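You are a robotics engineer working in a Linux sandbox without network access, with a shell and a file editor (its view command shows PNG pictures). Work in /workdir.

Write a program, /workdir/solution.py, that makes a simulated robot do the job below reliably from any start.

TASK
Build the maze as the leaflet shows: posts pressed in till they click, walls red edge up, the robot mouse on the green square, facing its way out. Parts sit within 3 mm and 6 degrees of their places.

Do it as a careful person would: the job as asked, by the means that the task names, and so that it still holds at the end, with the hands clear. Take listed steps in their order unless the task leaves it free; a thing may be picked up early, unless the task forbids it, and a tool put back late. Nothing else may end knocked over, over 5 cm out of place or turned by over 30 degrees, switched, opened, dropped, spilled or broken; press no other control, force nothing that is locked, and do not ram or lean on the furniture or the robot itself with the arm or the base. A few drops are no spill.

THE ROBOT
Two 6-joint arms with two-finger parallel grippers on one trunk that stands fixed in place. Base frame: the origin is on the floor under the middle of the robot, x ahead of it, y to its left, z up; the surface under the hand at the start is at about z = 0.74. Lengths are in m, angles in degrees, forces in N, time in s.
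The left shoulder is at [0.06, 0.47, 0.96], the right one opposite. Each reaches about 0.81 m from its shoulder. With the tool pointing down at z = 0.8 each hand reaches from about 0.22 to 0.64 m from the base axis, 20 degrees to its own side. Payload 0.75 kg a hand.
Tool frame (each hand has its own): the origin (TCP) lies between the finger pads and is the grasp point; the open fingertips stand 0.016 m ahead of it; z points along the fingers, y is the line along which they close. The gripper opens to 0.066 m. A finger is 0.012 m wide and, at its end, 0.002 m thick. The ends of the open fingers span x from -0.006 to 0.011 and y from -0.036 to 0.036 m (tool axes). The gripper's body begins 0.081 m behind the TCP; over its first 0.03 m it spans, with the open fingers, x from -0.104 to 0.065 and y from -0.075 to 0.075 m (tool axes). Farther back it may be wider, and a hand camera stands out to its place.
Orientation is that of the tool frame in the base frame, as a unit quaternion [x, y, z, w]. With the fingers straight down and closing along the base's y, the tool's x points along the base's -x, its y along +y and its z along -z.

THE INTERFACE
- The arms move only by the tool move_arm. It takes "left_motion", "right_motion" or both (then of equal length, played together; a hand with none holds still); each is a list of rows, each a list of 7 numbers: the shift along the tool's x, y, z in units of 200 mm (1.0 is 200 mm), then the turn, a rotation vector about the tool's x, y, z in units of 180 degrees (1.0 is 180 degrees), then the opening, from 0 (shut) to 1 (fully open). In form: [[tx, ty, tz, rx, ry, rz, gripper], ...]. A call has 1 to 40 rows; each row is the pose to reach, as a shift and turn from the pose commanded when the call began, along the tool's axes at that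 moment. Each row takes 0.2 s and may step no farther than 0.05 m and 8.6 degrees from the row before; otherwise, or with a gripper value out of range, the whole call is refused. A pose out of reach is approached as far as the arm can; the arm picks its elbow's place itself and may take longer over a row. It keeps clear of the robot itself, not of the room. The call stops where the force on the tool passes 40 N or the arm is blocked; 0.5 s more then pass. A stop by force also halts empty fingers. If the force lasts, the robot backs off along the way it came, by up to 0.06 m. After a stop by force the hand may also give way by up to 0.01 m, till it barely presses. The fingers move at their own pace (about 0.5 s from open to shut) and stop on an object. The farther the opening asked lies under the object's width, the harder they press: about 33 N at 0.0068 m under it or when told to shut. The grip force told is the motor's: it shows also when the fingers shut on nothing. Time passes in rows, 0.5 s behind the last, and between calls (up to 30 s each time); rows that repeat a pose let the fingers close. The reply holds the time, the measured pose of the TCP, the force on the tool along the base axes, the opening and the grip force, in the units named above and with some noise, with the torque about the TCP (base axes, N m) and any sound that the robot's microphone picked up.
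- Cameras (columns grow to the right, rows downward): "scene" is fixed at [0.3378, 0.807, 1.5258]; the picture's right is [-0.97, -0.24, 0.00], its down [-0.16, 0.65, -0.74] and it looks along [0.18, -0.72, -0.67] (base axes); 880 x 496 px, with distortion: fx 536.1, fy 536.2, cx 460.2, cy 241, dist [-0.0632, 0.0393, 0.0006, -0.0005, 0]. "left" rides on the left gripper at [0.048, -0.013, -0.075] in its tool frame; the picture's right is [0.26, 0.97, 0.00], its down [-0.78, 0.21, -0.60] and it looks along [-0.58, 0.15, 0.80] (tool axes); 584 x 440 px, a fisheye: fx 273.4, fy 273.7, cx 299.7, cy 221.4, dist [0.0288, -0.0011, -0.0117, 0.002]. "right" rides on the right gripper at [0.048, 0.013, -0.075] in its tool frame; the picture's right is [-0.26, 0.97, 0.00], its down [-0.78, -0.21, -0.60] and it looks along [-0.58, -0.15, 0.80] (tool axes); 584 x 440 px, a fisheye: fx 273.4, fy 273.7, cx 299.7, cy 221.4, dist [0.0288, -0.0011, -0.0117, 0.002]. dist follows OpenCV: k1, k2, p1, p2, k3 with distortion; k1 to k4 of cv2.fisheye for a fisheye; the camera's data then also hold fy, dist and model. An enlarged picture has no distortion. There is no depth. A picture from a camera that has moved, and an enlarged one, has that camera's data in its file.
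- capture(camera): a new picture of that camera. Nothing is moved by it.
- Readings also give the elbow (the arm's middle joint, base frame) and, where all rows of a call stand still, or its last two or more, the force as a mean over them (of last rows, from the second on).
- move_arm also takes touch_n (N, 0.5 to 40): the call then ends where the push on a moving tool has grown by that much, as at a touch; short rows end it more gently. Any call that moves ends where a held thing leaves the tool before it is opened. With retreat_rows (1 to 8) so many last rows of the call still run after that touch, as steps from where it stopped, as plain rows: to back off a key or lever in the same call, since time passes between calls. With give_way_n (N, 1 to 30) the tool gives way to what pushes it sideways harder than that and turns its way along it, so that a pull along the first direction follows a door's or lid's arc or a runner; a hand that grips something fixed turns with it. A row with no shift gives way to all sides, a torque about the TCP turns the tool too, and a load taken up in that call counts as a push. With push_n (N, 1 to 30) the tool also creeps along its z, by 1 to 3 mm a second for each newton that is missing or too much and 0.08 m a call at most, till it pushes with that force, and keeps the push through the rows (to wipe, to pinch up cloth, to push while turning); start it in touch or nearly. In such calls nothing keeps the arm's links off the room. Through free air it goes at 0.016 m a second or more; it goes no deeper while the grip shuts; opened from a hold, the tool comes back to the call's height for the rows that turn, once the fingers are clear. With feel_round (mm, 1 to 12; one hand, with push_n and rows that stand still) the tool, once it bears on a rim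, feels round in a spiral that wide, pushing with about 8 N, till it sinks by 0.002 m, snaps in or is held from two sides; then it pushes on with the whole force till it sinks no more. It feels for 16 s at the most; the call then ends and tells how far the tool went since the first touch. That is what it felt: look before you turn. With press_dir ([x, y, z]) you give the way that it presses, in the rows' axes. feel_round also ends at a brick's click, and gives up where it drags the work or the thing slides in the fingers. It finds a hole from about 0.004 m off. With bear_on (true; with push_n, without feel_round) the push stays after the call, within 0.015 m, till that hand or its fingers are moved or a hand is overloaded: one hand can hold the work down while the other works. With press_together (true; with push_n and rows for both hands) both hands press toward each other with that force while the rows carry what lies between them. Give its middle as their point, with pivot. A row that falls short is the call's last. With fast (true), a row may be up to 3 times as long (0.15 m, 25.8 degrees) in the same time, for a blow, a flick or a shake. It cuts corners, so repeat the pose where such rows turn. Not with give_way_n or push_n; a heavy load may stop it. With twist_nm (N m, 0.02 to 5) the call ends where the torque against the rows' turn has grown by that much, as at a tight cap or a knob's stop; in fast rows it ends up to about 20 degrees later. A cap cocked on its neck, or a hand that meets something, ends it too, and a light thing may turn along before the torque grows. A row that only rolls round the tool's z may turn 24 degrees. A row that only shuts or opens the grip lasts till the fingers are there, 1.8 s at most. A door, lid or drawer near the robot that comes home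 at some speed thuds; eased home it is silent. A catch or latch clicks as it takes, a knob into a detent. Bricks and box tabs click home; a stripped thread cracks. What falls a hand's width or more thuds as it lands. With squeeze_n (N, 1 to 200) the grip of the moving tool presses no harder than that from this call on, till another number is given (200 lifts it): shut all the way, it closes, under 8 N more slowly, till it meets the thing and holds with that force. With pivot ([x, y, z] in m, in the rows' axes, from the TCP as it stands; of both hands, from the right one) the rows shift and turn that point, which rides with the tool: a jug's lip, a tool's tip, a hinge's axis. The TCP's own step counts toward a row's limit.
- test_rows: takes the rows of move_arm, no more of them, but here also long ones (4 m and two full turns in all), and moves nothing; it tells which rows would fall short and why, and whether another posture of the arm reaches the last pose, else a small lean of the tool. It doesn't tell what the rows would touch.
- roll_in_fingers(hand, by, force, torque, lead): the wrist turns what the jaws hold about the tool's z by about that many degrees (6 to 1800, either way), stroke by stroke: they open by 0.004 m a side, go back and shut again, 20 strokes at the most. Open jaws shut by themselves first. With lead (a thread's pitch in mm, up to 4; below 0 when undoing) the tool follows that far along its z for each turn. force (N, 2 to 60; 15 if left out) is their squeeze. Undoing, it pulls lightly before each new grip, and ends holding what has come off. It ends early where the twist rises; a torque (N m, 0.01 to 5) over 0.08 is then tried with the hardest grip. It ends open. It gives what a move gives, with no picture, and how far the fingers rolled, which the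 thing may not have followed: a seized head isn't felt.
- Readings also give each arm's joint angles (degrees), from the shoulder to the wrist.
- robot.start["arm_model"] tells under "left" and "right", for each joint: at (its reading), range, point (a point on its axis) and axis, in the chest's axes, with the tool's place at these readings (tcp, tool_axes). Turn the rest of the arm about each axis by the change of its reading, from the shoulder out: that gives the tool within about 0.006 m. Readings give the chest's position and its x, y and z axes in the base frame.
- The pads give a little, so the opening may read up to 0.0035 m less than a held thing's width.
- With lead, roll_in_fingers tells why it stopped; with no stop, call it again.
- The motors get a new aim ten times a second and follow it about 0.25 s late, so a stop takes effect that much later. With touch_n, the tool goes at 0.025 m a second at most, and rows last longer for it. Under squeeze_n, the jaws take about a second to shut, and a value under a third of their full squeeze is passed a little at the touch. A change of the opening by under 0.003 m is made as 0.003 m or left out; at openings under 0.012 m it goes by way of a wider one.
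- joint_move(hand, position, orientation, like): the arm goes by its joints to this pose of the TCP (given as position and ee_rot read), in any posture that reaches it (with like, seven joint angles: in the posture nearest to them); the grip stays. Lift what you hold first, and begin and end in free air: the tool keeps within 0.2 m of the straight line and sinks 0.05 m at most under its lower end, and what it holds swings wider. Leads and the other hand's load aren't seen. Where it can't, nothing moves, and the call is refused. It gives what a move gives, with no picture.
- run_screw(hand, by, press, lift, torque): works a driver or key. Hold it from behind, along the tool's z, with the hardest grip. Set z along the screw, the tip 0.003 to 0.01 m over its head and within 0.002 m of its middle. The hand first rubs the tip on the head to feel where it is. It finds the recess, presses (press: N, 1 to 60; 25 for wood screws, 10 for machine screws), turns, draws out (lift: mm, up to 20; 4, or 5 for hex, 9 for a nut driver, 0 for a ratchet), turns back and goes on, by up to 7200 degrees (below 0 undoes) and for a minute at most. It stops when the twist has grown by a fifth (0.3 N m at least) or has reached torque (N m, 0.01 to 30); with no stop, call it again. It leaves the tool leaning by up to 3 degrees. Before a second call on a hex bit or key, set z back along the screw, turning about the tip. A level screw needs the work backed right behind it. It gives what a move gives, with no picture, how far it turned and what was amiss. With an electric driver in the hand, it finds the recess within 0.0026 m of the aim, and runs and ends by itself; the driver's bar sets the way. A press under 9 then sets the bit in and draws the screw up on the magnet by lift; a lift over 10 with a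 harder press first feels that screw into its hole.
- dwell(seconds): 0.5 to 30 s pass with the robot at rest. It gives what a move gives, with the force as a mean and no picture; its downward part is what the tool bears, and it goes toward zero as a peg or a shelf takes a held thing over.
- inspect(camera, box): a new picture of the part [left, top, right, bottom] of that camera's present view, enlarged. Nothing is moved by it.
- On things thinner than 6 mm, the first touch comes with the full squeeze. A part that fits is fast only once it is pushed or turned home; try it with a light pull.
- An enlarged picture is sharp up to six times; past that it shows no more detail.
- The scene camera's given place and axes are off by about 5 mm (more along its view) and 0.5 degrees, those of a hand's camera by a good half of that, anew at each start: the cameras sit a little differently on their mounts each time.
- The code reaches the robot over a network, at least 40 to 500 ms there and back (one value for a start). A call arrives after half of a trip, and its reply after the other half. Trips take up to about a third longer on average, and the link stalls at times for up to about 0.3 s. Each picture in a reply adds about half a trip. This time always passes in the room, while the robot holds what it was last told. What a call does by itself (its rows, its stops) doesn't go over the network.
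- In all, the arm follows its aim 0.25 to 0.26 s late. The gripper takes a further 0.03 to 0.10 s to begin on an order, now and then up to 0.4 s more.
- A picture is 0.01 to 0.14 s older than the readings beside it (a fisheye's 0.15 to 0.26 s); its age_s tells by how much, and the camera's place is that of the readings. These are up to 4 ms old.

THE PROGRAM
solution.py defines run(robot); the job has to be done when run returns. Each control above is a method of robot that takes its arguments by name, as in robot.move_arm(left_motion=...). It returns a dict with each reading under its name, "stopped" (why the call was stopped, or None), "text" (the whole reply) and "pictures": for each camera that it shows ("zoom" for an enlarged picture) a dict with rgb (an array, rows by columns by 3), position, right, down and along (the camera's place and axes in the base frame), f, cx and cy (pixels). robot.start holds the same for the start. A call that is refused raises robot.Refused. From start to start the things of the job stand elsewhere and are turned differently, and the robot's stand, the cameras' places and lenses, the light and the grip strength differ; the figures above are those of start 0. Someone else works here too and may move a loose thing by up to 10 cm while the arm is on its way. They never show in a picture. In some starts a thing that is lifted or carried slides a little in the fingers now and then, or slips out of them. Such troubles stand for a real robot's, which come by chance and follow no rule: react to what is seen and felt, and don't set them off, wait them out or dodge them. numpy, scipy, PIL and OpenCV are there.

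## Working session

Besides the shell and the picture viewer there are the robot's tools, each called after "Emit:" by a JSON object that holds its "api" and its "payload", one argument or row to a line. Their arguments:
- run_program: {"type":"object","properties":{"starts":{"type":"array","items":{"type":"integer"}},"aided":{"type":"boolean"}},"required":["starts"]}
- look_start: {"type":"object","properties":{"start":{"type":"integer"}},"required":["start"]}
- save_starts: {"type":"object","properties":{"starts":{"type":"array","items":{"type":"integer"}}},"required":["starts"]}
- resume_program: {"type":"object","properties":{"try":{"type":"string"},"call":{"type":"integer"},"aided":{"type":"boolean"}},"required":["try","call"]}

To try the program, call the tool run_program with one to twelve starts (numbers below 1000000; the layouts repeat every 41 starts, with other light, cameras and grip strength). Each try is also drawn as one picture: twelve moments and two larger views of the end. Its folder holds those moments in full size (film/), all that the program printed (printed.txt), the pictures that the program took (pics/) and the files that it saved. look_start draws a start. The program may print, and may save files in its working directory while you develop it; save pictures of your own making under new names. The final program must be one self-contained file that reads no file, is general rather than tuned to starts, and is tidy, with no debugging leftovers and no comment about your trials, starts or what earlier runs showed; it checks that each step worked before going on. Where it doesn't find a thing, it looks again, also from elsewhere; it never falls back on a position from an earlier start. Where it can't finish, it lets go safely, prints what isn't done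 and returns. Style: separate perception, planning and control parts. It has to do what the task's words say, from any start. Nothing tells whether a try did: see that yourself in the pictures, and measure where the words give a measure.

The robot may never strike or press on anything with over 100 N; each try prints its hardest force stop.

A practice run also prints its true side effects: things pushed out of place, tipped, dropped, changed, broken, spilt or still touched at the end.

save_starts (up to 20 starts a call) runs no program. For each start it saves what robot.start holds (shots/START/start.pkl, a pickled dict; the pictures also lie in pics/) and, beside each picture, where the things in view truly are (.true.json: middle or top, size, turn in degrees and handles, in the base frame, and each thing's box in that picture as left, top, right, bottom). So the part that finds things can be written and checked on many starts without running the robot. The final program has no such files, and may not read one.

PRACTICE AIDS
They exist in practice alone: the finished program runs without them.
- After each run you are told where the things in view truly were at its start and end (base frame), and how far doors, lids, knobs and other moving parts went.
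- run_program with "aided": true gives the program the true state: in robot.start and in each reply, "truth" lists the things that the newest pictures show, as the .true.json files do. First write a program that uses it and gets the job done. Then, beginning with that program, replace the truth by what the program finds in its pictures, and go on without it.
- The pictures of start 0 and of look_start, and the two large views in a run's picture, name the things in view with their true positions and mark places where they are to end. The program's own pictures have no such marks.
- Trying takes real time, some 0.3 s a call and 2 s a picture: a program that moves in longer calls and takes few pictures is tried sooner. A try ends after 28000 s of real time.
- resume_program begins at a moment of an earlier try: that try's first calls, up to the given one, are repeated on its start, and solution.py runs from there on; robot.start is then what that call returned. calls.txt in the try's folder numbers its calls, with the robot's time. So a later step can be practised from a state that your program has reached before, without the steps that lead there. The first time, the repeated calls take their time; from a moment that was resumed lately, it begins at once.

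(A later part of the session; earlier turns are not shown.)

Emit:
{"api": "run_program", "payload": {
  "starts": [1,2,3,4,5,6],
  "aided": true
}}

```text
start 1: the program ran to its end; ended at 773 s after 664 calls; force stops 0; side effects: none; picture: runs/047_start1/film.png
truly, at the start (base frame, m): maze wall middle [0.311, -0.216, 0.76], turned -91.0 degrees; maze wall middle [0.494, -0.297, 0.76], turned -106.0 degrees; maze wall middle [0.549, -0.317, 0.76], turned -94.0 degrees; maze wall middle [0.589, -0.314, 0.76], turned -80.0 degrees; maze wall middle [0.63, -0.269, 0.76], turned -91.0 degrees; maze wall middle [0.668, -0.339, 0.76], turned -79.0 degrees; goal beacon middle [0.645, 0.265, 0.77], turned 90.0 degrees; robot mouse middle [0.756, 0.328, 0.756], turned -78.0 degrees; maze post middle [0.455, 0.325, 0.768], turned -90.0 degrees; maze post middle [0.505, 0.325, 0.768], turned -90.0 degrees; maze post middle [0.555, 0.325, 0.768], turned -90.0 degrees; maze post middle [0.455, 0.275, 0.768], turned -90.0 degrees; maze post middle [0.505, 0.275, 0.768], turned -90.0 degrees; maze post middle [0.555, 0.275, 0.768], turned -90.0 degrees
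truly, at the end (base frame, m): maze wall middle [0.605, 0.135, 0.772], turned -89.0 degrees; maze wall middle [0.47, 0.09, 0.772], turned 0.0 degrees; maze wall middle [0.515, 0.045, 0.772], turned -90.0 degrees; maze wall middle [0.65, 0.0, 0.772], turned 180.0 degrees; maze wall middle [0.605, -0.045, 0.772], turned -90.0 degrees; maze wall middle [0.56, -0.09, 0.772], turned -180.0 degrees; goal beacon middle [0.65, -0.045, 0.77], turned -4.0 degrees; robot mouse middle [0.471, 0.133, 0.768], turned -91.0 degrees; maze post middle [0.515, 0.09, 0.768], turned 0.0 degrees; maze post middle [0.515, 0.0, 0.768], turned -90.0 degrees; maze post middle [0.605, 0.09, 0.768], turned 0.0 degrees; maze post middle [0.605, 0.0, 0.768], turned 180.0 degrees; maze post middle [0.515, -0.09, 0.768], turned 178.0 degrees; maze post middle [0.605, -0.09, 0.768], turned -91.0 degrees

start 2: the program ran to its end; ended at 826 s after 651 calls; force stops 0; side effects: none; picture: runs/047_start2/film.png
truly, at the start (base frame, m): maze wall middle [0.354, -0.282, 0.76], turned -108.0 degrees; maze wall middle [0.367, -0.184, 0.76], turned -71.0 degrees; maze wall middle [0.541, -0.272, 0.76], turned -82.0 degrees; maze wall middle [0.598, -0.297, 0.76], turned -96.0 degrees; maze wall middle [0.649, -0.286, 0.76], turned -90.0 degrees; maze wall middle [0.686, -0.32, 0.76], turned -88.0 degrees; goal beacon middle [0.645, 0.265, 0.77], turned 90.0 degrees; robot mouse middle [0.743, 0.363, 0.756], turned -64.0 degrees; maze post middle [0.455, 0.325, 0.768], turned -90.0 degrees; maze post middle [0.505, 0.325, 0.768], turned -90.0 degrees; maze post middle [0.555, 0.325, 0.768], turned -90.0 degrees; maze post middle [0.455, 0.275, 0.768], turned -90.0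 degrees; maze post middle [0.505, 0.275, 0.768], turned -90.0 degrees; maze post middle [0.555, 0.275, 0.768], turned -90.0 degrees
truly, at the end (base frame, m): maze wall middle [0.65, 0.0, 0.772], turned -180.0 degrees; maze wall middle [0.605, 0.135, 0.772], turned -90.0 degrees; maze wall middle [0.47, 0.09, 0.772], turned 0.0 degrees; maze wall middle [0.515, 0.045, 0.772], turned -90.0 degrees; maze wall middle [0.606, -0.045, 0.772], turned -90.0 degrees; maze wall middle [0.56, -0.089, 0.772], turned -180.0 degrees; goal beacon middle [0.65, -0.045, 0.77], turned -7.0 degrees; robot mouse middle [0.454, 0.139, 0.778], turned 84.0 degrees; maze post middle [0.515, 0.09, 0.768], turned 0.0 degrees; maze post middle [0.515, 0.0, 0.768], turned -90.0 degrees; maze post middle [0.605, 0.09, 0.768], turned 0.0 degrees; maze post middle [0.605, 0.0, 0.768], turned 180.0 degrees; maze post middle [0.515, -0.09, 0.768], turned 180.0 degrees; maze post middle [0.605, -0.09, 0.768], turned 179.0 degrees

start 3: the program ran to its end; ended at 799 s after 687 calls; force stops 0; side effects: none; picture: runs/047_start3/film.png
truly, at the start (base frame, m): maze wall middle [0.409, -0.309, 0.76], turned -123.0 degrees; maze wall middle [0.377, -0.2, 0.76], turned -66.0 degrees; maze wall middle [0.493, -0.262, 0.76], turned -73.0 degrees; maze wall middle [0.554, -0.338, 0.76], turned -123.0 degrees; maze wall middle [0.76, -0.287, 0.76], turned -107.0 degrees; maze wall middle [0.647, -0.291, 0.76], turned -88.0 degrees; goal beacon middle [0.645, 0.265, 0.77], turned 90.0 degrees; robot mouse middle [0.716, 0.357, 0.756], turned -88.0 degrees; maze post middle [0.455, 0.325, 0.768], turned -90.0 degrees; maze post middle [0.505, 0.325, 0.768], turned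 -90.0 degrees; maze post middle [0.555, 0.325, 0.768], turned -90.0 degrees; maze post middle [0.455, 0.275, 0.768], turned -90.0 degrees; maze post middle [0.505, 0.275, 0.768], turned -90.0 degrees; maze post middle [0.555, 0.275, 0.768], turned -90.0 degrees
truly, at the end (base frame, m): maze wall middle [0.65, 0.0, 0.772], turned -1.0 degrees; maze wall middle [0.605, 0.135, 0.772], turned -90.0 degrees; maze wall middle [0.515, 0.045, 0.772], turned -90.0 degrees; maze wall middle [0.47, 0.09, 0.772], turned 0.0 degrees; maze wall middle [0.56, -0.09, 0.772], turned -180.0 degrees; maze wall middle [0.605, -0.045, 0.772], turned -90.0 degrees; goal beacon middle [0.65, -0.045, 0.77], turned 0.0 degrees; robot mouse middle [0.471, 0.135, 0.768], turned -90.0 degrees; maze post middle [0.515, 0.09, 0.768], turned -1.0 degrees; maze post middle [0.515, 0.0, 0.768], turned -92.0 degrees; maze post middle [0.605, 0.09, 0.768], turned 1.0 degrees; maze post middle [0.605, 0.0, 0.768], turned -178.0 degrees; maze post middle [0.515, -0.09, 0.768], turned -180.0 degrees; maze post middle [0.605, -0.09, 0.768], turned -90.0 degrees

start 4: the program ran to its end; ended at 750 s after 629 calls; force stops 0; side effects: none; picture: runs/047_start4/film.png
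truly, at the start (base frame, m): maze wall middle [0.334, -0.236, 0.76], turned -69.0 degrees; maze wall middle [0.473, -0.325, 0.76], turned -71.0 degrees; maze wall middle [0.422, -0.268, 0.76], turned -102.0 degrees; maze wall middle [0.565, -0.279, 0.76], turned -120.0 degrees; maze wall middle [0.634, -0.335, 0.76], turned -75.0 degrees; maze wall middle [0.713, -0.316, 0.76], turned -94.0 degrees; goal beacon middle [0.645, 0.265, 0.77], turned 90.0 degrees; robot mouse middle [0.541, 0.415, 0.756], turned -87.0 degrees; maze post middle [0.455, 0.325, 0.768], turned -90.0 degrees; maze post middle [0.505, 0.325, 0.768], turned -90.0 degrees; maze post middle [0.555, 0.325, 0.768], turned -90.0 degrees; maze post middle [0.455, 0.275, 0.768], turned -90.0 degrees; maze post middle [0.505, 0.275, 0.768], turned -90.0 degrees; maze post middle [0.555, 0.275, 0.768], turned -90.0 degrees
truly, at the end (base frame, m): maze wall middle [0.65, 0.0, 0.772], turned -179.0 degrees; maze wall middle [0.515, 0.045, 0.772], turned -91.0 degrees; maze wall middle [0.47, 0.09, 0.772], turned 0.0 degrees; maze wall middle [0.605, 0.135, 0.772], turned -90.0 degrees; maze wall middle [0.605, -0.045, 0.772], turned 90.0 degrees; maze wall middle [0.56, -0.089, 0.772], turned -180.0 degrees; goal beacon middle [0.65, -0.045, 0.77], turned 1.0 degrees; robot mouse middle [0.472, 0.135, 0.768], turned -92.0 degrees; maze post middle [0.515, 0.09, 0.768], turned -1.0 degrees; maze post middle [0.515, 0.0, 0.768], turned -91.0 degrees; maze post middle [0.605, 0.09, 0.768], turned 1.0 degrees; maze post middle [0.605, 0.0, 0.768], turned 180.0 degrees; maze post middle [0.515, -0.09, 0.768], turned -179.0 degrees; maze post middle [0.605, -0.09, 0.768], turned 177.0 degrees

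start 5: the program crashed; ended at 275 s after 168 calls; force stops 0; side effects: none; picture: runs/047_start5/film.png
truly, at the start (base frame, m): maze wall middle [0.34, -0.266, 0.76], turned -101.0 degrees; maze wall middle [0.452, -0.272, 0.76], turned -78.0 degrees; maze wall middle [0.544, -0.289, 0.76], turned -78.0 degrees; maze wall middle [0.493, -0.338, 0.76], turned -84.0 degrees; maze wall middle [0.601, -0.277, 0.76], turned -122.0 degrees; maze wall middle [0.754, -0.232, 0.76], turned -116.0 degrees; goal beacon middle [0.645, 0.265, 0.77], turned 90.0 degrees; robot mouse middle [0.635, 0.354, 0.756], turned -54.0 degrees; maze post middle [0.455, 0.325, 0.768], turned -90.0 degrees; maze post middle [0.505, 0.325, 0.768], turned -90.0 degrees; maze post middle [0.555, 0.325, 0.768], turned -90.0 degrees; maze post middle [0.455, 0.275, 0.768], turned -90.0 degrees; maze post middle [0.505, 0.275, 0.768], turned -90.0 degrees; maze post middle [0.555, 0.275, 0.768], turned -90.0 degrees
truly, at the end (base frame, m): maze wall middle [0.34, -0.266, 0.76], turned -101.0 degrees; maze wall middle [0.452, -0.272, 0.76], turned -78.0 degrees; maze wall middle [0.544, -0.289, 0.76], turned -78.0 degrees; maze wall middle [0.493, -0.338, 0.76], turned -84.0 degrees; maze wall middle [0.601, -0.277, 0.76], turned -122.0 degrees; maze wall middle [0.754, -0.232, 0.76], turned -116.0 degrees; goal beacon middle [0.645, 0.265, 0.77], turned 90.0 degrees; robot mouse middle [0.635, 0.354, 0.756], turned -54.0 degrees; maze post middle [0.455, 0.325, 0.768], turned -90.0 degrees; maze post middle [0.505, 0.325, 0.768], turned -90.0 degrees; maze post middle [0.555, 0.325, 0.768], turned -90.0 degrees; maze post middle [0.455, 0.275, 0.768], turned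 -90.0 degrees; maze post middle [0.505, 0.275, 0.768], turned -90.0 degrees; maze post middle [0.555, 0.275, 0.768], turned -90.0 degrees; leaflet middle [0.819, 0.048, 0.873], turned -91.0 degrees
Traceback (most recent call last):
  File "solution.py", line 1813, in run
    _run(Log(robot))
    ~~~~^^^^^^^^^^^^
  File "solution.py", line 1715, in run
    builder.build()
    ~~~~~~~~~~~~~^^
  File "solution.py", line 1703, in build
    self.install(kind, goal)
    ~~~~~~~~~~~~^^^^^^^^^^^^
  File "solution.py", line 1675, in install
    self.take(hand, part, options.tools[k], options.openings[k], kind.grasps[k], kind.widths[k])
    ~~~~~~~~~^^^^^^^^^^^^^^^^^^^^^^^^^^^^^^^^^^^^^^^^^^^^^^^^^^^^^^^^^^^^^^^^^^^^^^^^^^^^^^^^^^^
  File "solution.py", line 1545, in take
    raise Trouble(f"the {part.kind.name} is no longer there")
<run_path>.Trouble: the post is no longer there

start 6: the program ran to its end; ended at 957 s after 614 calls; force stops 0; side effects: none; picture: runs/047_start6/film.png
truly, at the start (base frame, m): maze wall middle [0.354, -0.186, 0.76], turned -112.0 degrees; maze wall middle [0.443, -0.275, 0.76], turned -69.0 degrees; maze wall middle [0.51, -0.263, 0.76], turned -61.0 degrees; maze wall middle [0.57, -0.292, 0.76], turned -80.0 degrees; maze wall middle [0.731, -0.244, 0.76], turned -120.0 degrees; maze wall middle [0.69, -0.343, 0.76], turned -71.0 degrees; goal beacon middle [0.645, 0.265, 0.77], turned 90.0 degrees; robot mouse middle [0.644, 0.385, 0.756], turned -103.0 degrees; maze post middle [0.455, 0.325, 0.768], turned -90.0 degrees; maze post middle [0.505, 0.325, 0.768], turned -90.0 degrees; maze post middle [0.555, 0.325, 0.768], turned -90.0 degrees; maze post middle [0.455, 0.275, 0.768], turned -90.0 degrees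; maze post middle [0.505, 0.275, 0.768], turned -90.0 degrees; maze post middle [0.555, 0.275, 0.768], turned -90.0 degrees
truly, at the end (base frame, m): maze wall middle [0.605, 0.135, 0.772], turned -90.0 degrees; maze wall middle [0.65, 0.0, 0.772], turned 180.0 degrees; maze wall middle [0.47, 0.09, 0.772], turned -180.0 degrees; maze wall middle [0.515, 0.045, 0.772], turned -90.0 degrees; maze wall middle [0.605, -0.045, 0.772], turned -90.0 degrees; maze wall middle [0.56, -0.09, 0.772], turned 0.0 degrees; goal beacon middle [0.65, -0.045, 0.77], turned -1.0 degrees; robot mouse middle [0.472, 0.134, 0.768], turned -91.0 degrees; maze post middle [0.515, 0.09, 0.768], turned -1.0 degrees; maze post middle [0.515, 0.0, 0.768], turned -90.0 degrees; maze post middle [0.605, 0.09, 0.768], turned -1.0 degrees; maze post middle [0.605, 0.0, 0.768], turned 180.0 degrees; maze post middle [0.515, -0.09, 0.768], turned -180.0 degrees; maze post middle [0.605, -0.09, 0.768], turned 179.0 degrees
```

```bash
cd /workdir && awk '/TAKE mouse/{f=1} f' runs/047_start2/trace.txt | cut -c1-220; echo; grep -vE "down|from|fix|feel|sink|draw" runs/047_start5/trace.txt | cut -c1-200 | head -90
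```

```text
[623 p110] == TAKE mouse [163.91 354.39 -12.  ] l lean 20 hd 0 roll -10 J2 67 J4 -5 J5 57 [ 0.  0. 27.] skew 10.00 cost 5.03
[626 p111] locate mouse 110 211 [162.27 354.   -11.76] moved [-1.64 -0.39  0.24 -0.09 -0.04 -0.1 ] TRUE d [22.1  9.6  0. ] dyaw -179.6 tilt 0/0.1
[626 p111]    from [-5.08  5.02 29.45]
[627 p111]    down 13.22 [-3.05  1.08 14.69]
[628 p111]    down 5.11 [-2.67  0.88  5.8 ]
[629 p111]    down 1.06 [0.22 0.84 0.6 ]
[630 p111]    down 0.00 [0.66 0.73 0.81]
[631 p111] clasp 19.10 20.00 [-9.81  2.58  3.2 ] [ 0.82 -0.22  2.02]
[632 p111]    draw [-1.43 -0.18  8.25] [-12.1   2.4  -0.7]
[634 p112] examine 77 157 slip [ 2.82  2.15 -2.51 -3.74 14.83  1.1 ] board 0 0 [-0. -0.  0.] at [164.2  350.27  34.84] TRUE d [20.1 11.  -2.4] dyaw -179.3 tilt 5/9.5
[634 p112] CHECKPOINT taken 634
[634 p112] == PUT mouse goal [-90. 135.   0.] l lean 20 hd 180 roll 0 J2 62 J4 11 J5 93 cost 2.21
[636 p113] examine 63 116 slip [-16.5   -0.16  -0.6   -1.24 -24.56  -2.71] board 88 96 [-0.39  0.31 -0.02] at [-109.4   138.76   26.65] TRUE d [-18.4  -0.2   9.6] dyaw 177.6 tilt 34/24.0
[636 p113] == PUT mouse goal [-90. 135.   0.] l lean -5 hd 8 roll -1 J2 45 J4 -4 J5 59 cost 1.33
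[638 p114] examine 56 107 slip [ -6.17   1.23  -2.49  -2.2  -14.28   0.74] board 65 86 [ 0.26  0.19 -0.26] at [-98.05 141.78  21.51] TRUE d [-19.2   0.8   9.6] dyaw 178.8 tilt 31/14.1
[638 p114] == PUT mouse goal [-90. 135.   0.] l lean -19 hd 7 roll -3 J2 40 J4 -22 J5 45 cost 2.29
[640 p115] examine 38 109 slip [-5.22  0.64  4.96 -0.33 -7.13  0.79] board 67 85 [ 0.01  0.06 -0.1 ] at [-90.73 141.5   20.92] TRUE d [-22.6   0.4   9.3] dyaw 178.9 tilt 29/0.8
[640 p115]  twist [ 0.52  0.58 -0.05]
[640 p115]    from [-4.69  4.56 19.92]
[641 p115]    down 8.46 [-1.65  6.02  8.38]
[642 p115]    down 2.73 [-1.53  5.44  1.69]
[643 p115]    down 0.00 [-1.41  4.54 -1.2 ]
[644 p115]    fix [-1.09  4.4  -2.21]
[645 p115]    fix [-0.9   4.17 -3.02]
[646 p115]    fix [-0.63  4.12 -3.  ]
[647 p115] release [-1.48 -3.87 -1.31]
[648 p115]    draw [-1.97  0.36  7.63] [-0.7 -0.1 -6.2]
[650 p116] locate mouse 20 199 [-95.51 136.43  -0.14] moved [-5.51  1.43 -0.14 -0.19 -0.01  0.78] TRUE d [-12.    2.5  10.4] dyaw 173.2 tilt 94/0.2
[650 p116] CHECKPOINT built 650

[2 p0] first 118 978
[5 p2] cal 83 1394 [16.46 -2.74 -6.82]
[8 p4] cal 45 861 [ -0.23 -26.71  -2.03]
[11 p6] cal 48 1065 [-6.82  1.15  4.34]
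[14 p8] cal 86 1070 [-23.38  -0.75  -1.19]
[17 p10] cal 53 924 [-5.27  1.11 11.76]
[20 p12] cal 60 973 [-18.08 -21.7   -9.27]
[23 p14] cal 41 793 [ 18.4   40.64 -22.  ]
[26 p16] cal 89 1182 [-12.06  -7.63   9.12]
[29 p18] cal 49 1074 [-10.9   -9.4    5.92]
[29 p18] calib [-0.03  0.02  0.02  3.4   0.19  0.1 ] [0.02 0.02 0.04] [ 0.03 -0.01 -0.01] [608.57 280.86 696.12] [-0.   -0.02 96.65]
[30 p18] first 431 968
[33 p20] cal 526 1222 [5.89 3.15 6.97]
[36 p22] cal 287 1027 [ 0.93 -4.63  3.85]
[39 p24] cal 510 1155 [2.1  9.79 2.94]
[42 p26] cal 170 1084 [21.22 -7.58 -0.54]
[45 p28] cal 213 1038 [-17.01  15.83  -9.53]
[48 p30] cal 179 702 [ -0.34 -13.16   9.25]
[51 p32] cal 328 774 [-0.05  8.69  1.31]
[54 p34] cal 544 1123 [ 0.33 13.56 -0.18]
[57 p36] cal 372 951 [-1.4   2.84  4.49]
[57 p36] calib [-0.02  0.06  0.05  1.5   0.81  0.06] [0.   0.02 0.02] [ 0.02 -0.   -0.  ] [538.93  34.5  753.61] [-0.   -0.01  6.64]
[58 p36] CHECKPOINT prepared 58
[59 p36] survey 0 0.30
[61 p37] survey 0.15 0.32
[64 p38] survey 0.15 -0.29
[65 p39]   spot wall [ 119.53 -190.91  -11.12] 90.66 50 74
[65 p39]   spot wall [ 175.11 -281.19  -14.66] 64.10 67 80
[66 p39] survey 0 -0.29
[67 p40]   spot wall [ -86.8  -370.07  -13.11] 95.89 70 84
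[67 p40]   spot wall [ -34.72 -320.63  -11.74] 102.41 86 90
[67 p40]   spot wall [  21.77 -309.28  -14.15] 57.67 74 76
[67 p40]   spot wall [  95.03 -208.19  -12.24] 179.49 36 50
[68 p40] survey -0.16 -0.27
[69 p41]   spot post [  27.1  -196.6     0.63] 6.31 90 178
[71 p41] survey -0.16 0.30
[73 p42] survey -0.22 0
[74 p43]   spot mouse [-228.9  -236.67  -11.09] -105.97 50 201
[75 p43] survey 0 0
[76 p44]   spot post [43.49 55.52  2.01] 0.06 95 193
[76 p44]   spot beacon [-136.18 -243.51   -0.12] 0.75 90 190
[76 p44]   spot beacon [-36.94 -52.81   0.72] -1.79 82 186
[77 p44] survey 0 0.30
[79 p45] survey 0.15 0.32
[82 p46] survey 0.15 -0.29
[84 p47] survey 0 -0.29
[85 p48]   spot post [  13.52 -213.4     0.58] 68.37 84 178
[86 p48] survey -0.16 -0.27
[87 p49]   spot post [  -0.79 -315.46   -0.87] 8.75 59 134
[89 p49] survey -0.16 0.30
[91 p50] survey -0.22 0
[93 p51] survey 0 0
[94 p52]   spot post [51.42 86.25  1.34] -14.68 99 180
[94 p52]   spot post [ 49.68 148.26   1.84] 70.00 101 179
[94 p52]   spot beacon [-21.53 -30.35   2.18] -4.02 101 196
[95 p52] survey 0 0.30
[96 p53]   spot post [104.82 113.2   -0.06] 27.09 108 178
[97 p53] survey 0.15 0.32
[100 p54] survey 0.15 -0.29
[102 p55] survey 0 -0.29
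[104 p56] survey -0.16 -0.27
[107 p57] survey -0.16 0.30
[109 p58] survey -0.22 0
[110 p59]   spot post [-170.13 -168.8     0.32] 10.46 120 199
[111 p59] survey 0 0
[112 p60]   spot post [-1.98 47.34 -0.67] 45.48 80 168
[112 p60]   spot post [75.61 51.91  0.18] -5.93 104 180
[112 p60]   spot post [ 76.1  116.13   0.18] 5.10 84 166
[112 p60] CHECKPOINT surveyed 112
[113 p60] survey 0 0.30
[115 p61] survey 0.15 0.32
[118 p62] survey 0.15 -0.29
[120 p63] survey 0 -0.29
[122 p64] survey -0.16 -0.27
[125 p65] survey -0.16 0.30
[127 p66] survey -0.22 0
[128 p67]   spot mouse [-229.51 -247.73  -11.06] -106.07 71 206
[129 p67] survey 0 0
[131 p68] survey 0 0.30
[133 p69] survey 0.15 0.32
[136 p70] survey 0.15 -0.29
[138 p71] survey 0 -0.29
[140 p72] survey -0.16 -0.27
[143 p73] survey -0.16 0.30
[145 p74] survey -0.22 0
[147 p75] survey 0 0
[149 p76] survey 0 0.30
[151 p77] survey 0.15 0.32
[154 p78] survey 0.15 -0.29
[156 p79] survey 0 -0.29
```

```bash
cd /workdir && python3 - <<'E'
import cv2,numpy as np
ims=[cv2.imread(f'/workdir/shots/5/pics/000_{c}.png') for c in('left','right')]
s=cv2.imread('/workdir/shots/5/pics/000_scene.png');s=cv2.resize(s,(780,440))
cv2.imwrite('pics/sheet.png',np.hstack(ims+[s]))
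E
```

```text
(no output)
```

View /workdir/pics/sheet.png

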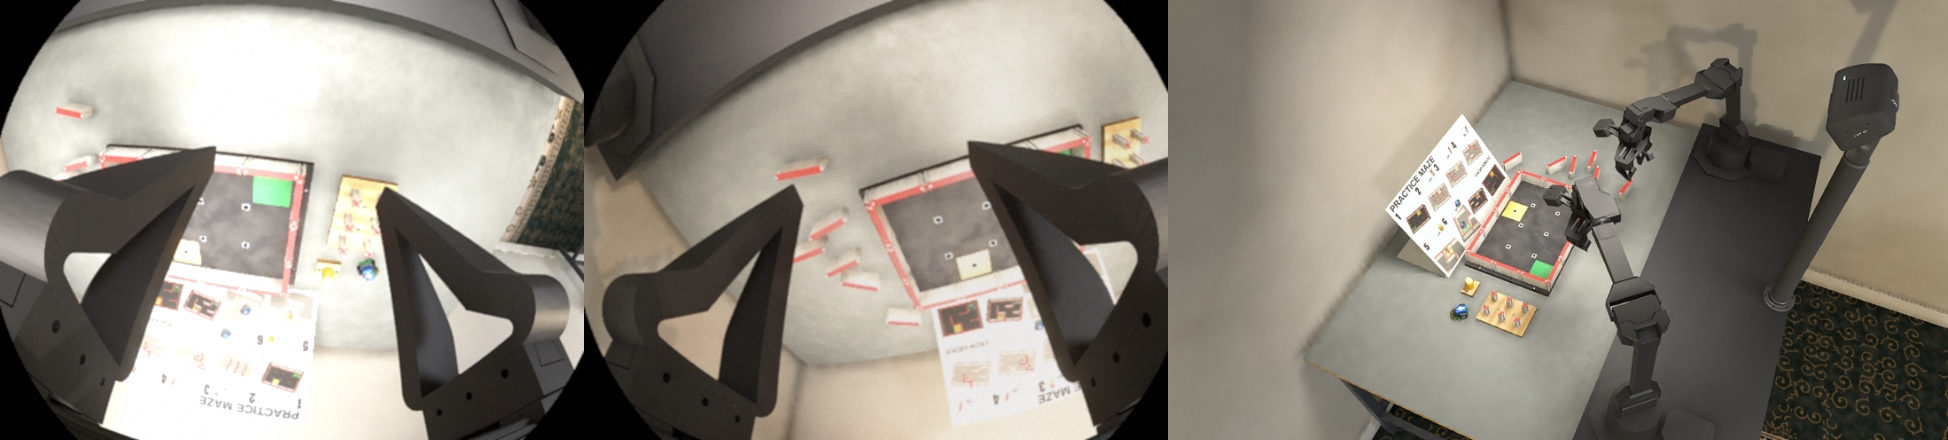

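Emit:
{"api": "save_starts", "payload": {
  "starts": [41,42,43,44,45,46,47,48,49,50,51,52,53,54,55,56,57,58,59,60]
}}

```text
shots/41: start.pkl, pics/000_scene.true.json, pics/000_right.true.json, pics/000_left.true.json
shots/42: start.pkl, pics/000_scene.true.json, pics/000_right.true.json, pics/000_left.true.json
shots/43: start.pkl, pics/000_scene.true.json, pics/000_right.true.json, pics/000_left.true.json
shots/44: start.pkl, pics/000_scene.true.json, pics/000_right.true.json, pics/000_left.true.json
shots/45: start.pkl, pics/000_scene.true.json, pics/000_right.true.json, pics/000_left.true.json
shots/46: start.pkl, pics/000_scene.true.json, pics/000_right.true.json, pics/000_left.true.json
shots/47: start.pkl, pics/000_scene.true.json, pics/000_right.true.json, pics/000_left.true.json
shots/48: start.pkl, pics/000_scene.true.json, pics/000_right.true.json, pics/000_left.true.json
shots/49: start.pkl, pics/000_scene.true.json, pics/000_right.true.json, pics/000_left.true.json
shots/50: start.pkl, pics/000_scene.true.json, pics/000_right.true.json, pics/000_left.true.json
shots/51: start.pkl, pics/000_scene.true.json, pics/000_right.true.json, pics/000_left.true.json
shots/52: start.pkl, pics/000_scene.true.json, pics/000_right.true.json, pics/000_left.true.json
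shots/53: start.pkl, pics/000_scene.true.json, pics/000_right.true.json, pics/000_left.true.json
shots/54: start.pkl, pics/000_scene.true.json, pics/000_right.true.json, pics/000_left.true.json
shots/55: start.pkl, pics/000_scene.true.json, pics/000_right.true.json, pics/000_left.true.json
shots/56: start.pkl, pics/000_scene.true.json, pics/000_right.true.json, pics/000_left.true.json
shots/57: start.pkl, pics/000_scene.true.json, pics/000_right.true.json, pics/000_left.true.json
shots/58: start.pkl, pics/000_scene.true.json, pics/000_right.true.json, pics/000_left.true.json
shots/59: start.pkl, pics/000_scene.true.json, pics/000_right.true.json, pics/000_left.true.json
shots/60: start.pkl, pics/000_scene.true.json, pics/000_right.true.json, pics/000_left.true.json
```

Emit:
{"api": "save_starts", "payload": {
  "starts": [82,83,84,85,86,87,88,89,90,91,92,93,94,95,96,97,98,99,100,101]
}}

```text
shots/82: start.pkl, pics/000_scene.true.json, pics/000_right.true.json, pics/000_left.true.json
shots/83: start.pkl, pics/000_scene.true.json, pics/000_right.true.json, pics/000_left.true.json
shots/84: start.pkl, pics/000_scene.true.json, pics/000_right.true.json, pics/000_left.true.json
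shots/85: start.pkl, pics/000_scene.true.json, pics/000_right.true.json, pics/000_left.true.json
shots/86: start.pkl, pics/000_scene.true.json, pics/000_right.true.json, pics/000_left.true.json
shots/87: start.pkl, pics/000_scene.true.json, pics/000_right.true.json, pics/000_left.true.json
shots/88: start.pkl, pics/000_scene.true.json, pics/000_right.true.json, pics/000_left.true.json
shots/89: start.pkl, pics/000_scene.true.json, pics/000_right.true.json, pics/000_left.true.json
shots/90: start.pkl, pics/000_scene.true.json, pics/000_right.true.json, pics/000_left.true.json
shots/91: start.pkl, pics/000_scene.true.json, pics/000_right.true.json, pics/000_left.true.json
shots/92: start.pkl, pics/000_scene.true.json, pics/000_right.true.json, pics/000_left.true.json
shots/93: start.pkl, pics/000_scene.true.json, pics/000_right.true.json, pics/000_left.true.json
shots/94: start.pkl, pics/000_scene.true.json, pics/000_right.true.json, pics/000_left.true.json
shots/95: start.pkl, pics/000_scene.true.json, pics/000_right.true.json, pics/000_left.true.json
shots/96: start.pkl, pics/000_scene.true.json, pics/000_right.true.json, pics/000_left.true.json
shots/97: start.pkl, pics/000_scene.true.json, pics/000_right.true.json, pics/000_left.true.json
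shots/98: start.pkl, pics/000_scene.true.json, pics/000_right.true.json, pics/000_left.true.json
shots/99: start.pkl, pics/000_scene.true.json, pics/000_right.true.json, pics/000_left.true.json
shots/100: start.pkl, pics/000_scene.true.json, pics/000_right.true.json, pics/000_left.true.json
shots/101: start.pkl, pics/000_scene.true.json, pics/000_right.true.json, pics/000_left.true.json
```

```bash
cd /workdir; wc -l src/*.py dev/hooks.py; cat src/00_head.py src/10_kit.py
```

```text
  165 src/00_head.py
  209 src/10_kit.py
  192 src/20_vision.py
  119 src/25_finders.py
  141 src/30_arm.py
  283 src/40_plan.py
  286 src/50_control.py
  320 src/60_job.py
   93 dev/hooks.py
 1808 total
"""Build the practice maze: posts, walls, goal beacon and robot mouse.

All poses are 4 x 4 matrices in the board frame: its origin lies in the middle
of the maze floor, x points from the green square's row to the gold square's
row, y towards the green square's side and z up.  Lengths are in metres.
"""
import itertools

import cv2
import numpy as np
from scipy.spatial import ConvexHull
from scipy.spatial.transform import Rotation

MM = 1e-3
DEG = np.pi / 180
EX, EY, EZ = np.eye(3)


class Trouble(Exception):
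    """A step did not work."""


# ----------------------------------------------------------------------------
# Geometry
# ----------------------------------------------------------------------------

def rot(vector):
    return cv2.Rodrigues(np.asarray(vector, float))[0]


def rotvec(matrix):
    return Rotation.from_matrix(matrix).as_rotvec()


def pose(position=(0, 0, 0), rotation=None):
    T = np.eye(4)
    T[:3, 3] = position
    if rotation is not None:
        T[:3, :3] = rotation
    return T


def upright(position, yaw=0.0):
    return pose(position, rot(yaw * EZ))


def inv(T):
    return pose(-T[:3, :3].T @ T[:3, 3], T[:3, :3].T)


def apply(T, points):
    return np.asarray(points) @ T[:3, :3].T + T[:3, 3]


def exp6(x):
    return pose(x[:3], rot(x[3:]))


def log6(T):
    return np.r_[T[:3, 3], rotvec(T[:3, :3])]


def gap6(goal, T):
    """Shift and turn (about T's origin, in outer axes) that take T to goal."""
    return np.r_[goal[:3, 3] - T[:3, 3], rotvec(goal[:3, :3] @ T[:3, :3].T)]


def nudged(T, x):
    return pose(T[:3, 3] + x[:3], rot(x[3:]) @ T[:3, :3])


def raised(T, height):
    return pose(height * EZ) @ T


def unit(v):
    return v / (np.linalg.norm(v, axis=-1, keepdims=True) + 1e-12)


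def yaw_of(T):
    return np.arctan2(T[1, 0], T[0, 0])


def tilt_of(T):
    return np.arccos(np.clip(T[2, 2], -1, 1))


def wrap(angle, period=2 * np.pi):
    return (angle + period / 2) % period - period / 2


def orthonormal(columns):
    u, _, v = np.linalg.svd(np.array(columns, float).T)
    return u @ v


def tool_pose(position, heading, lean=0.0, roll=0.0):
    """Fingers down, then leaning towards the heading and rolled about it."""
    turn = rot(heading * EZ) @ rot(roll * EX) @ rot(-lean * EY)
    return pose(position, turn @ np.diag([-1.0, 1.0, -1.0]))


class Solid:
    """A convex body, as the hull of its corners."""

    def __init__(self, corners, planes=None):
        self.corners = np.array(corners, float)
        if planes is None:
            planes = np.unique(np.round(ConvexHull(self.corners).equations, 7), axis=0)
        self.planes = planes
        self.low, self.high = self.corners.min(0), self.corners.max(0)

    def at(self, T):
        return Solid(apply(T, self.corners), self.planes @ inv(T))

    def heights(self, points):
        """How far each point lies outside each face's plane."""
        return points @ self.planes[:, :3].T + self.planes[:, 3]


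def box(xs, ys, zs):
    """A solid from its spans in millimetres."""
    return Solid(np.array(list(itertools.product(xs, ys, zs))) * MM)


def placed(T, solids):
    return [solid.at(T) for solid in solids]


def turned(*profile):
    """An upright round solid from pairs of radius and height in millimetres."""
    angles = np.arange(0, 360, 15) * DEG
    return Solid(np.array([(r * np.cos(a), r * np.sin(a), z) for a in angles for r, z in profile]) * MM)


def bevelled(spans, bevel):
    """A box with its edges cut off."""
    inner = np.array(spans) + [bevel, -bevel]
    return Solid(np.vstack([box(*np.where(axis[:, None], spans, inner)).corners for axis in np.eye(3)]))


def slab(profile, ys):
    """Eight corners in the order of box, from four pairs of x and z and a span of y."""
    return np.array([(x, y, z) for pair in (profile[:2], profile[2:]) for y in ys for x, z in pair]) * MM


def skin(corners, counts):
    """Points all over a body with eight corners, given in the order of box."""
    shares = np.array([share for share in itertools.product(*(np.linspace(0, 1, n) for n in counts))
                       if 0 in share or 1 in share])
    weights = [np.where(corner, shares, 1 - shares).prod(1) for corner in itertools.product((0, 1), repeat=3)]
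    return np.transpose(weights) @ corners


def distances(points, solids, limit):
    """How far each point is at least from the solids, up to a limit."""
    result = np.full(len(points), limit)
    low, high = points.min(0, initial=9) - limit, points.max(0, initial=-9) + limit
    x, y, z = points.T.copy()
    for solid in solids:
        if (solid.low < high).all() and (solid.high > low).all():
            a, b = solid.low - limit, solid.high + limit
            near = np.flatnonzero((x > a[0]) & (x < b[0]) & (y > a[1]) & (y < b[1]) & (z > a[2]) & (z < b[2]))
            result[near] = np.minimum(result[near], solid.heights(points[near]).max(1))
    return result


# ----------------------------------------------------------------------------
# The kit and its leaflet
# ----------------------------------------------------------------------------

PITCH = 90 * MM
HEIGHT = 40 * MM
TABLE = -12 * MM

# Grid points are (column, row) as in the leaflet's view from above.  Within a
# step the far places come first, since the hands reach over the near ones.
POST_HOLES = [(3, 2), (2, 2), (3, 1), (1, 2), (2, 1), (1, 1)]
WALL_LINES = [((0, 2), (1, 2)), ((1, 1), (2, 1)), ((1, 0), (1, 1)),
              ((2, 2), (2, 3)), ((2, 2), (3, 2)), ((3, 1), (3, 2))]
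GREEN_CELL = (0.5, 0.5)
GOLD_CELL = (2.5, 2.5)

RED, GREEN = (1, -1, 0), (-1, 1, 0)
ANY = (0, 0, 0)
WHITE, BLACK, GOLD, BLUE = (0, 0.3, 0.7), (-0.3, -0.7, -0.3), (0.5, 0.5, -1), (-1, 0, 1)


def grid(column, row, z=0.0):
    return np.array([(row - 1.5) * PITCH, (2 - column) * PITCH, z])


def wall_place(a, b):
    return upright((grid(*a) + grid(*b)) / 2, 0 if a[0] == b[0] else 90 * DEG)


def line(a, b, inward, colour, count):
    """Edge samples, one a row: point, direction, way into the face, colour."""
    a, b = np.array(a, float), np.array(b, float)
    points = a + np.outer((np.arange(count) + 0.5) / count, b - a)
    return np.hstack([points, np.tile(np.r_[unit(b - a), inward, colour], (count, 1))])


def rectangle(centre, hx, hy, colour, nx, ny, side=1):
    c, rows = np.array(centre, float), []
    for s in (-1, 1):
        rows.append(line(c + [-0.85 * hx, s * hy, 0], c + [0.85 * hx, s * hy, 0], -s * side * EY, colour, nx))
        rows.append(line(c + [s * hx, -0.85 * hy, 0], c + [s * hx, 0.85 * hy, 0], -s * side * EX, colour, ny))
    return np.vstack(rows)


def moved(T, edges):
    R = T[:3, :3].T
    return np.hstack([apply(T, edges[:, :3]), edges[:, 3:6] @ R, edges[:, 6:9] @ R, edges[:, 9:]])


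def post_top(count):
    ribs = [rectangle((a * 5.1 * MM, b * 5.1 * MM, HEIGHT), 1.9 * MM, 1.9 * MM, RED, count, count)
            for a in (-1, 1) for b in (-1, 1)]
    return np.vstack(ribs + [rectangle((0, 0, HEIGHT), 3.3 * MM, 3.3 * MM, RED, count, count)])


def crease(a, b, count):
    """Samples of an edge without a known colour, between points in millimetres."""
    return line(np.array(a) * MM, np.array(b) * MM, 0 * EX, ANY, count)


def repeated(rows, times):
    """The edges and their copies, turned evenly about the vertical."""
    return np.vstack([moved(upright((0, 0, 0), 2 * np.pi * k / times), np.vstack(rows)) for k in range(times)])


def socket(centre):
    c = centre + 0.1 * MM * EZ
    return np.vstack([rectangle(c, 6.6 * MM, 6.6 * MM, WHITE, 4, 4),
                      rectangle(c, 3.6 * MM, 3.6 * MM, WHITE, 3, 3, side=-1)])


RIM_POSTS = [(i, j) for i in range(5) for j in range(4) if (i, j) not in POST_HOLES]
RIM_WALLS = ([((i, j), (i, j + 1)) for i in (0, 4) for j in range(3)]
             + [((i, j), (i + 1, j)) for j in (0, 3) for i in range(4)])


def board_edges():
    rows = [socket(grid(*hole)) for hole in POST_HOLES + [GOLD_CELL]]
    rows += [moved(pose(grid(*point)), post_top(1)) for point in RIM_POSTS]
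    for ends in RIM_WALLS:
        T = wall_place(*ends)
        rows.append(moved(T, rectangle((0, 0, HEIGHT), 40 * MM, 5.9 * MM, RED, 12, 0)))
        s = -np.sign(T[:3, 1] @ T[:3, 3])
        rows.append(moved(T, line((-34 * MM, s * 6 * MM, 0), (34 * MM, s * 6 * MM, 0), EZ, WHITE, 8)))
    for cell, colour in ((GREEN_CELL, GREEN), (GOLD_CELL, GOLD)):
        rows.append(rectangle(grid(*cell, 0.1 * MM), 33 * MM, 33 * MM, colour, 12, 12))
    return np.vstack(rows)


BOARD_EDGES = board_edges()
RIM_SOLIDS = ([box((x - 6, x + 6), (-186, 186), (0, 40)) for x in (-135, 135)]
              + [box((-141, 141), (y - 6, y + 6), (0, 40)) for y in (-180, 180)])

PEG_EDGES = repeated([crease((3.45, 3.45, -7), (3.45, 3.45, 0), 5), crease((3.45, -3, -7.5), (3.45, 3, -7.5), 4),
                      crease((2.45, -2, -9), (2.45, 2, -9), 3)], 4)
PEG_SOLID = Solid(np.vstack([box((-3.45, 3.45), (-3.45, 3.45), (-7.5, 0)).corners,
                             box((-2.45, 2.45), (-2.45, 2.45), (-9, 0)).corners]))
POST_EDGES = np.vstack([post_top(3), PEG_EDGES, repeated(
    [crease((7, 7, 1), (7, 7, 39), 20)]
    + [crease((7, y, 1), (7, y, 37), 10) for y in (-2.1, 2.1)]
    + [crease((7, y * 2.6, 0), (7, y * 6.6, 0), 4) for y in (-1, 1)], 4)])
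POST_SOLIDS = ([box((a * 2.1, a * 7), (b * 2.1, b * 7), (0, 38)) for a in (-1, 1) for b in (-1, 1)]
               + [box((-3.45, 3.45), (-3.45, 3.45), (0, 40)), PEG_SOLID])
WALL_EDGES = np.vstack([rectangle((0, 0, HEIGHT), 37.5 * MM, 5.9 * MM, RED, 20, 5), repeated(
    [crease((-35, 6, 0), (35, 6, 0), 16)]
    + [crease((x, 6, 3), (x, 6, 39), 8) for x in (-37.5, 37.5)]
    + [crease((41, y, 3), (41, y, 39), 6) for y in (-1.6, 1.6)], 2)])
WALL_SOLIDS = [box((-37.5, 37.5), (-6, 6), (0, 40)), box((-41, 41), (-1.6, 1.6), (0, 40))]


def ring(radius, z, count):
    """Samples of a level circle, in millimetres."""
    return repeated([crease((radius, -1, z), (radius, 1, z), 1)], count)


def outline(corners, z, colour, spacing):
    """Samples of a level, anticlockwise polygon of one colour, in millimetres."""
    corners = np.array([(x, y, z) for x, y in corners]) * MM
    return np.vstack([line(a, b, unit(np.cross(EZ, b - a)), colour, int(np.linalg.norm(b - a) / (spacing * MM)))
                      for a, b in zip(corners, np.roll(corners, -1, 0))])


def mirrored(half):
    return half + [(x, -y) for x, y in half[::-1] if y]


class Contour:
    """The outline of a rounded solid, which depends on where the eye is."""

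    def __init__(self, solid, colour):
        hull, rows, planes = ConvexHull(solid.corners), [], []
        for face, neighbours in enumerate(hull.neighbors):
            for corner, other in enumerate(neighbours):
                a, b = hull.points[np.delete(hull.simplices[face], corner)]
                if face < other and not np.allclose(*hull.equations[[face, other]]):
                    count = 1 + int(np.linalg.norm(b - a) / (2 * MM))
                    rows.append(line(a, b, unit(hull.points.mean(0) - a), colour, count))
                    planes += [hull.equations[[face, other]]] * count
        self.rows, self.planes = np.vstack(rows), np.array(planes)

    def edges(self, eye):
        facing = self.planes @ np.r_[eye, 1] > 0
        return self.rows[facing[:, 0] != facing[:, 1]]


BEACON_SOLIDS = [turned((12, 0), (12, 30)), turned((3.45, 0), (3.45, -7), (2.5, -8.7), (1, -9.5)),
                 turned((10, 30), (10, 36), (8.6, 41), (5, 44.6), (1, 45.9))]
BEACON_EDGES = np.vstack([ring(12, 0, 36), ring(12, 30, 36), ring(10, 30, 24)])
BEACON_CONTOURS = [Contour(solid, ANY) for solid in BEACON_SOLIDS]

AXLES = [pose((-11 * MM, 0, 10.8 * MM), rot(angle * DEG * EX)) for angle in (90, -90)]
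WHEELS = [turned((10.2, 14.5), (11.1, 15.6), (11.1, 19.3), (10.2, 20.4)).at(axle) for axle in AXLES]
BATTERY = bevelled([(-23, 6.8), (-9.9, 9.9), (16.9, 31.4)], 0.9)
MOUSE_PLATE = mirrored([(-25, -14.5), (1, -14.5), (7, -19), (17, -19), (28, -10)])
MOUSE_SOLIDS = WHEELS + [BATTERY, box((-21, -2), (-13.5, 13.5), (5, 17)), box((-25, 1), (-14.5, 14.5), (2.3, 5)),
                         box((9, 24), (-15, 15), (5, 9)), box((18, 22), (-2, 2), (0, 3)),
                         Solid(np.array([(x, y, z) for x, y in MOUSE_PLATE[1:-1] for z in (2.3, 5)]) * MM)]
MOUSE_EDGES = np.vstack([outline(mirrored([(-19.1, -2.6), (-9.5, -2.6), (-9.5, -7.5), (3.1, 0)]), 31.8, (1, 0.5, 0), 1.5)]
                        + [outline(MOUSE_PLATE, z, GREEN, 6) for z in (2.3, 5)]
                        + [moved(axle, ring(7.1, 20.5, 16)) for axle in AXLES])
MOUSE_CONTOURS = [Contour(BATTERY, BLUE)] + [Contour(wheel, BLACK) for wheel in WHEELS]

# The fingers pinch with their very tips, at this point of the tool frame.
PINCH = np.array([3.2, 0, 15.5]) * MM
FINGERTIP = np.array([9, 0, 17]) * MM


class Kind:
    """A sort of part: its looks, its shape and where it can be pinched.

    Its frame lies in the middle of its body's underside.  From above it shows
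    a patch of its colour around the mark.  Each pinch is x and z, the hand's
    heading, the width and how risky it is.  All is in millimetres and degrees.
    """

    def __init__(self, name, count, creases, contours, solids, turns, colour, mark, patch, pinches):
        self.name, self.count, self.solids, self.colour = name, count, solids, colour
        self.creases, self.contours = creases, contours
        self.mark, self.patch = np.array(mark) * MM, np.array(patch) * MM
        self.twins = np.array([upright((0, 0, 0), 2 * np.pi * k / turns) for k in range(turns)])
        points = np.vstack([solid.corners for solid in solids] + [creases[:, :3]])
        self.points = points[np.unique(np.round(points / (4 * MM)), axis=0, return_index=True)[1]]
        self.middle = (points.min(0) + points.max(0)) / 2
        depth = -min(solid.low[2] for solid in solids)
        self.pegged = depth > 1 * MM
        self.peg = depth * self.pegged
        leans = np.arange(-180, 180, 5) * DEG
        self.grasps = np.array([tool_pose((x * MM, 0, z * MM), heading * DEG, lean) @ pose(-PINCH)
                                for x, z, heading, _, _ in pinches for lean in leans])
        self.widths = np.repeat([pinch[3] * MM for pinch in pinches], len(leans))
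        self.risks = np.repeat([pinch[4] for pinch in pinches], len(leans))

    def edges(self, eye):
        return np.vstack([self.creases] + [contour.edges(eye) for contour in self.contours])


POST = Kind("post", 6, POST_EDGES, [], POST_SOLIDS, 4, RED, (0, 0, 40), (14, 14),
            [(0, z, heading, width, risk + more) for heading, width, risk in ((0, 14, 0), (45, 19.8, 1))
             for z, more in ((30, 0), (20, 0.5), (8, 1))])
WALL = Kind("wall", 6, WALL_EDGES, [], WALL_SOLIDS, 2, RED, (0, 0, 40), (75, 12),
            [(x, z, 0, 12, (x / 31) ** 2) for x in (-31, -16, 0, 16, 31) for z in (31, 24)])
BEACON = Kind("beacon", 1, BEACON_EDGES, BEACON_CONTOURS, BEACON_SOLIDS, 24, GOLD, (0, 0, 12), (28, 20),
              [(0, z, 0, 24, 0) for z in (8, 12, 16, 26)] + [(0, 34, 0, 20, 1)])
MOUSE = Kind("mouse", 1, MOUSE_EDGES, MOUSE_CONTOURS, MOUSE_SOLIDS, 1, BLUE, (-8, 0, 32), (36, 24),
             [(x, 27, heading, 20, 0) for heading in (0, 180) for x in (-7, 0)]
             + [(-8, 25, heading, 30, 0.5) for heading in (90, 270)])
KINDS = [POST, WALL, BEACON, MOUSE]
```

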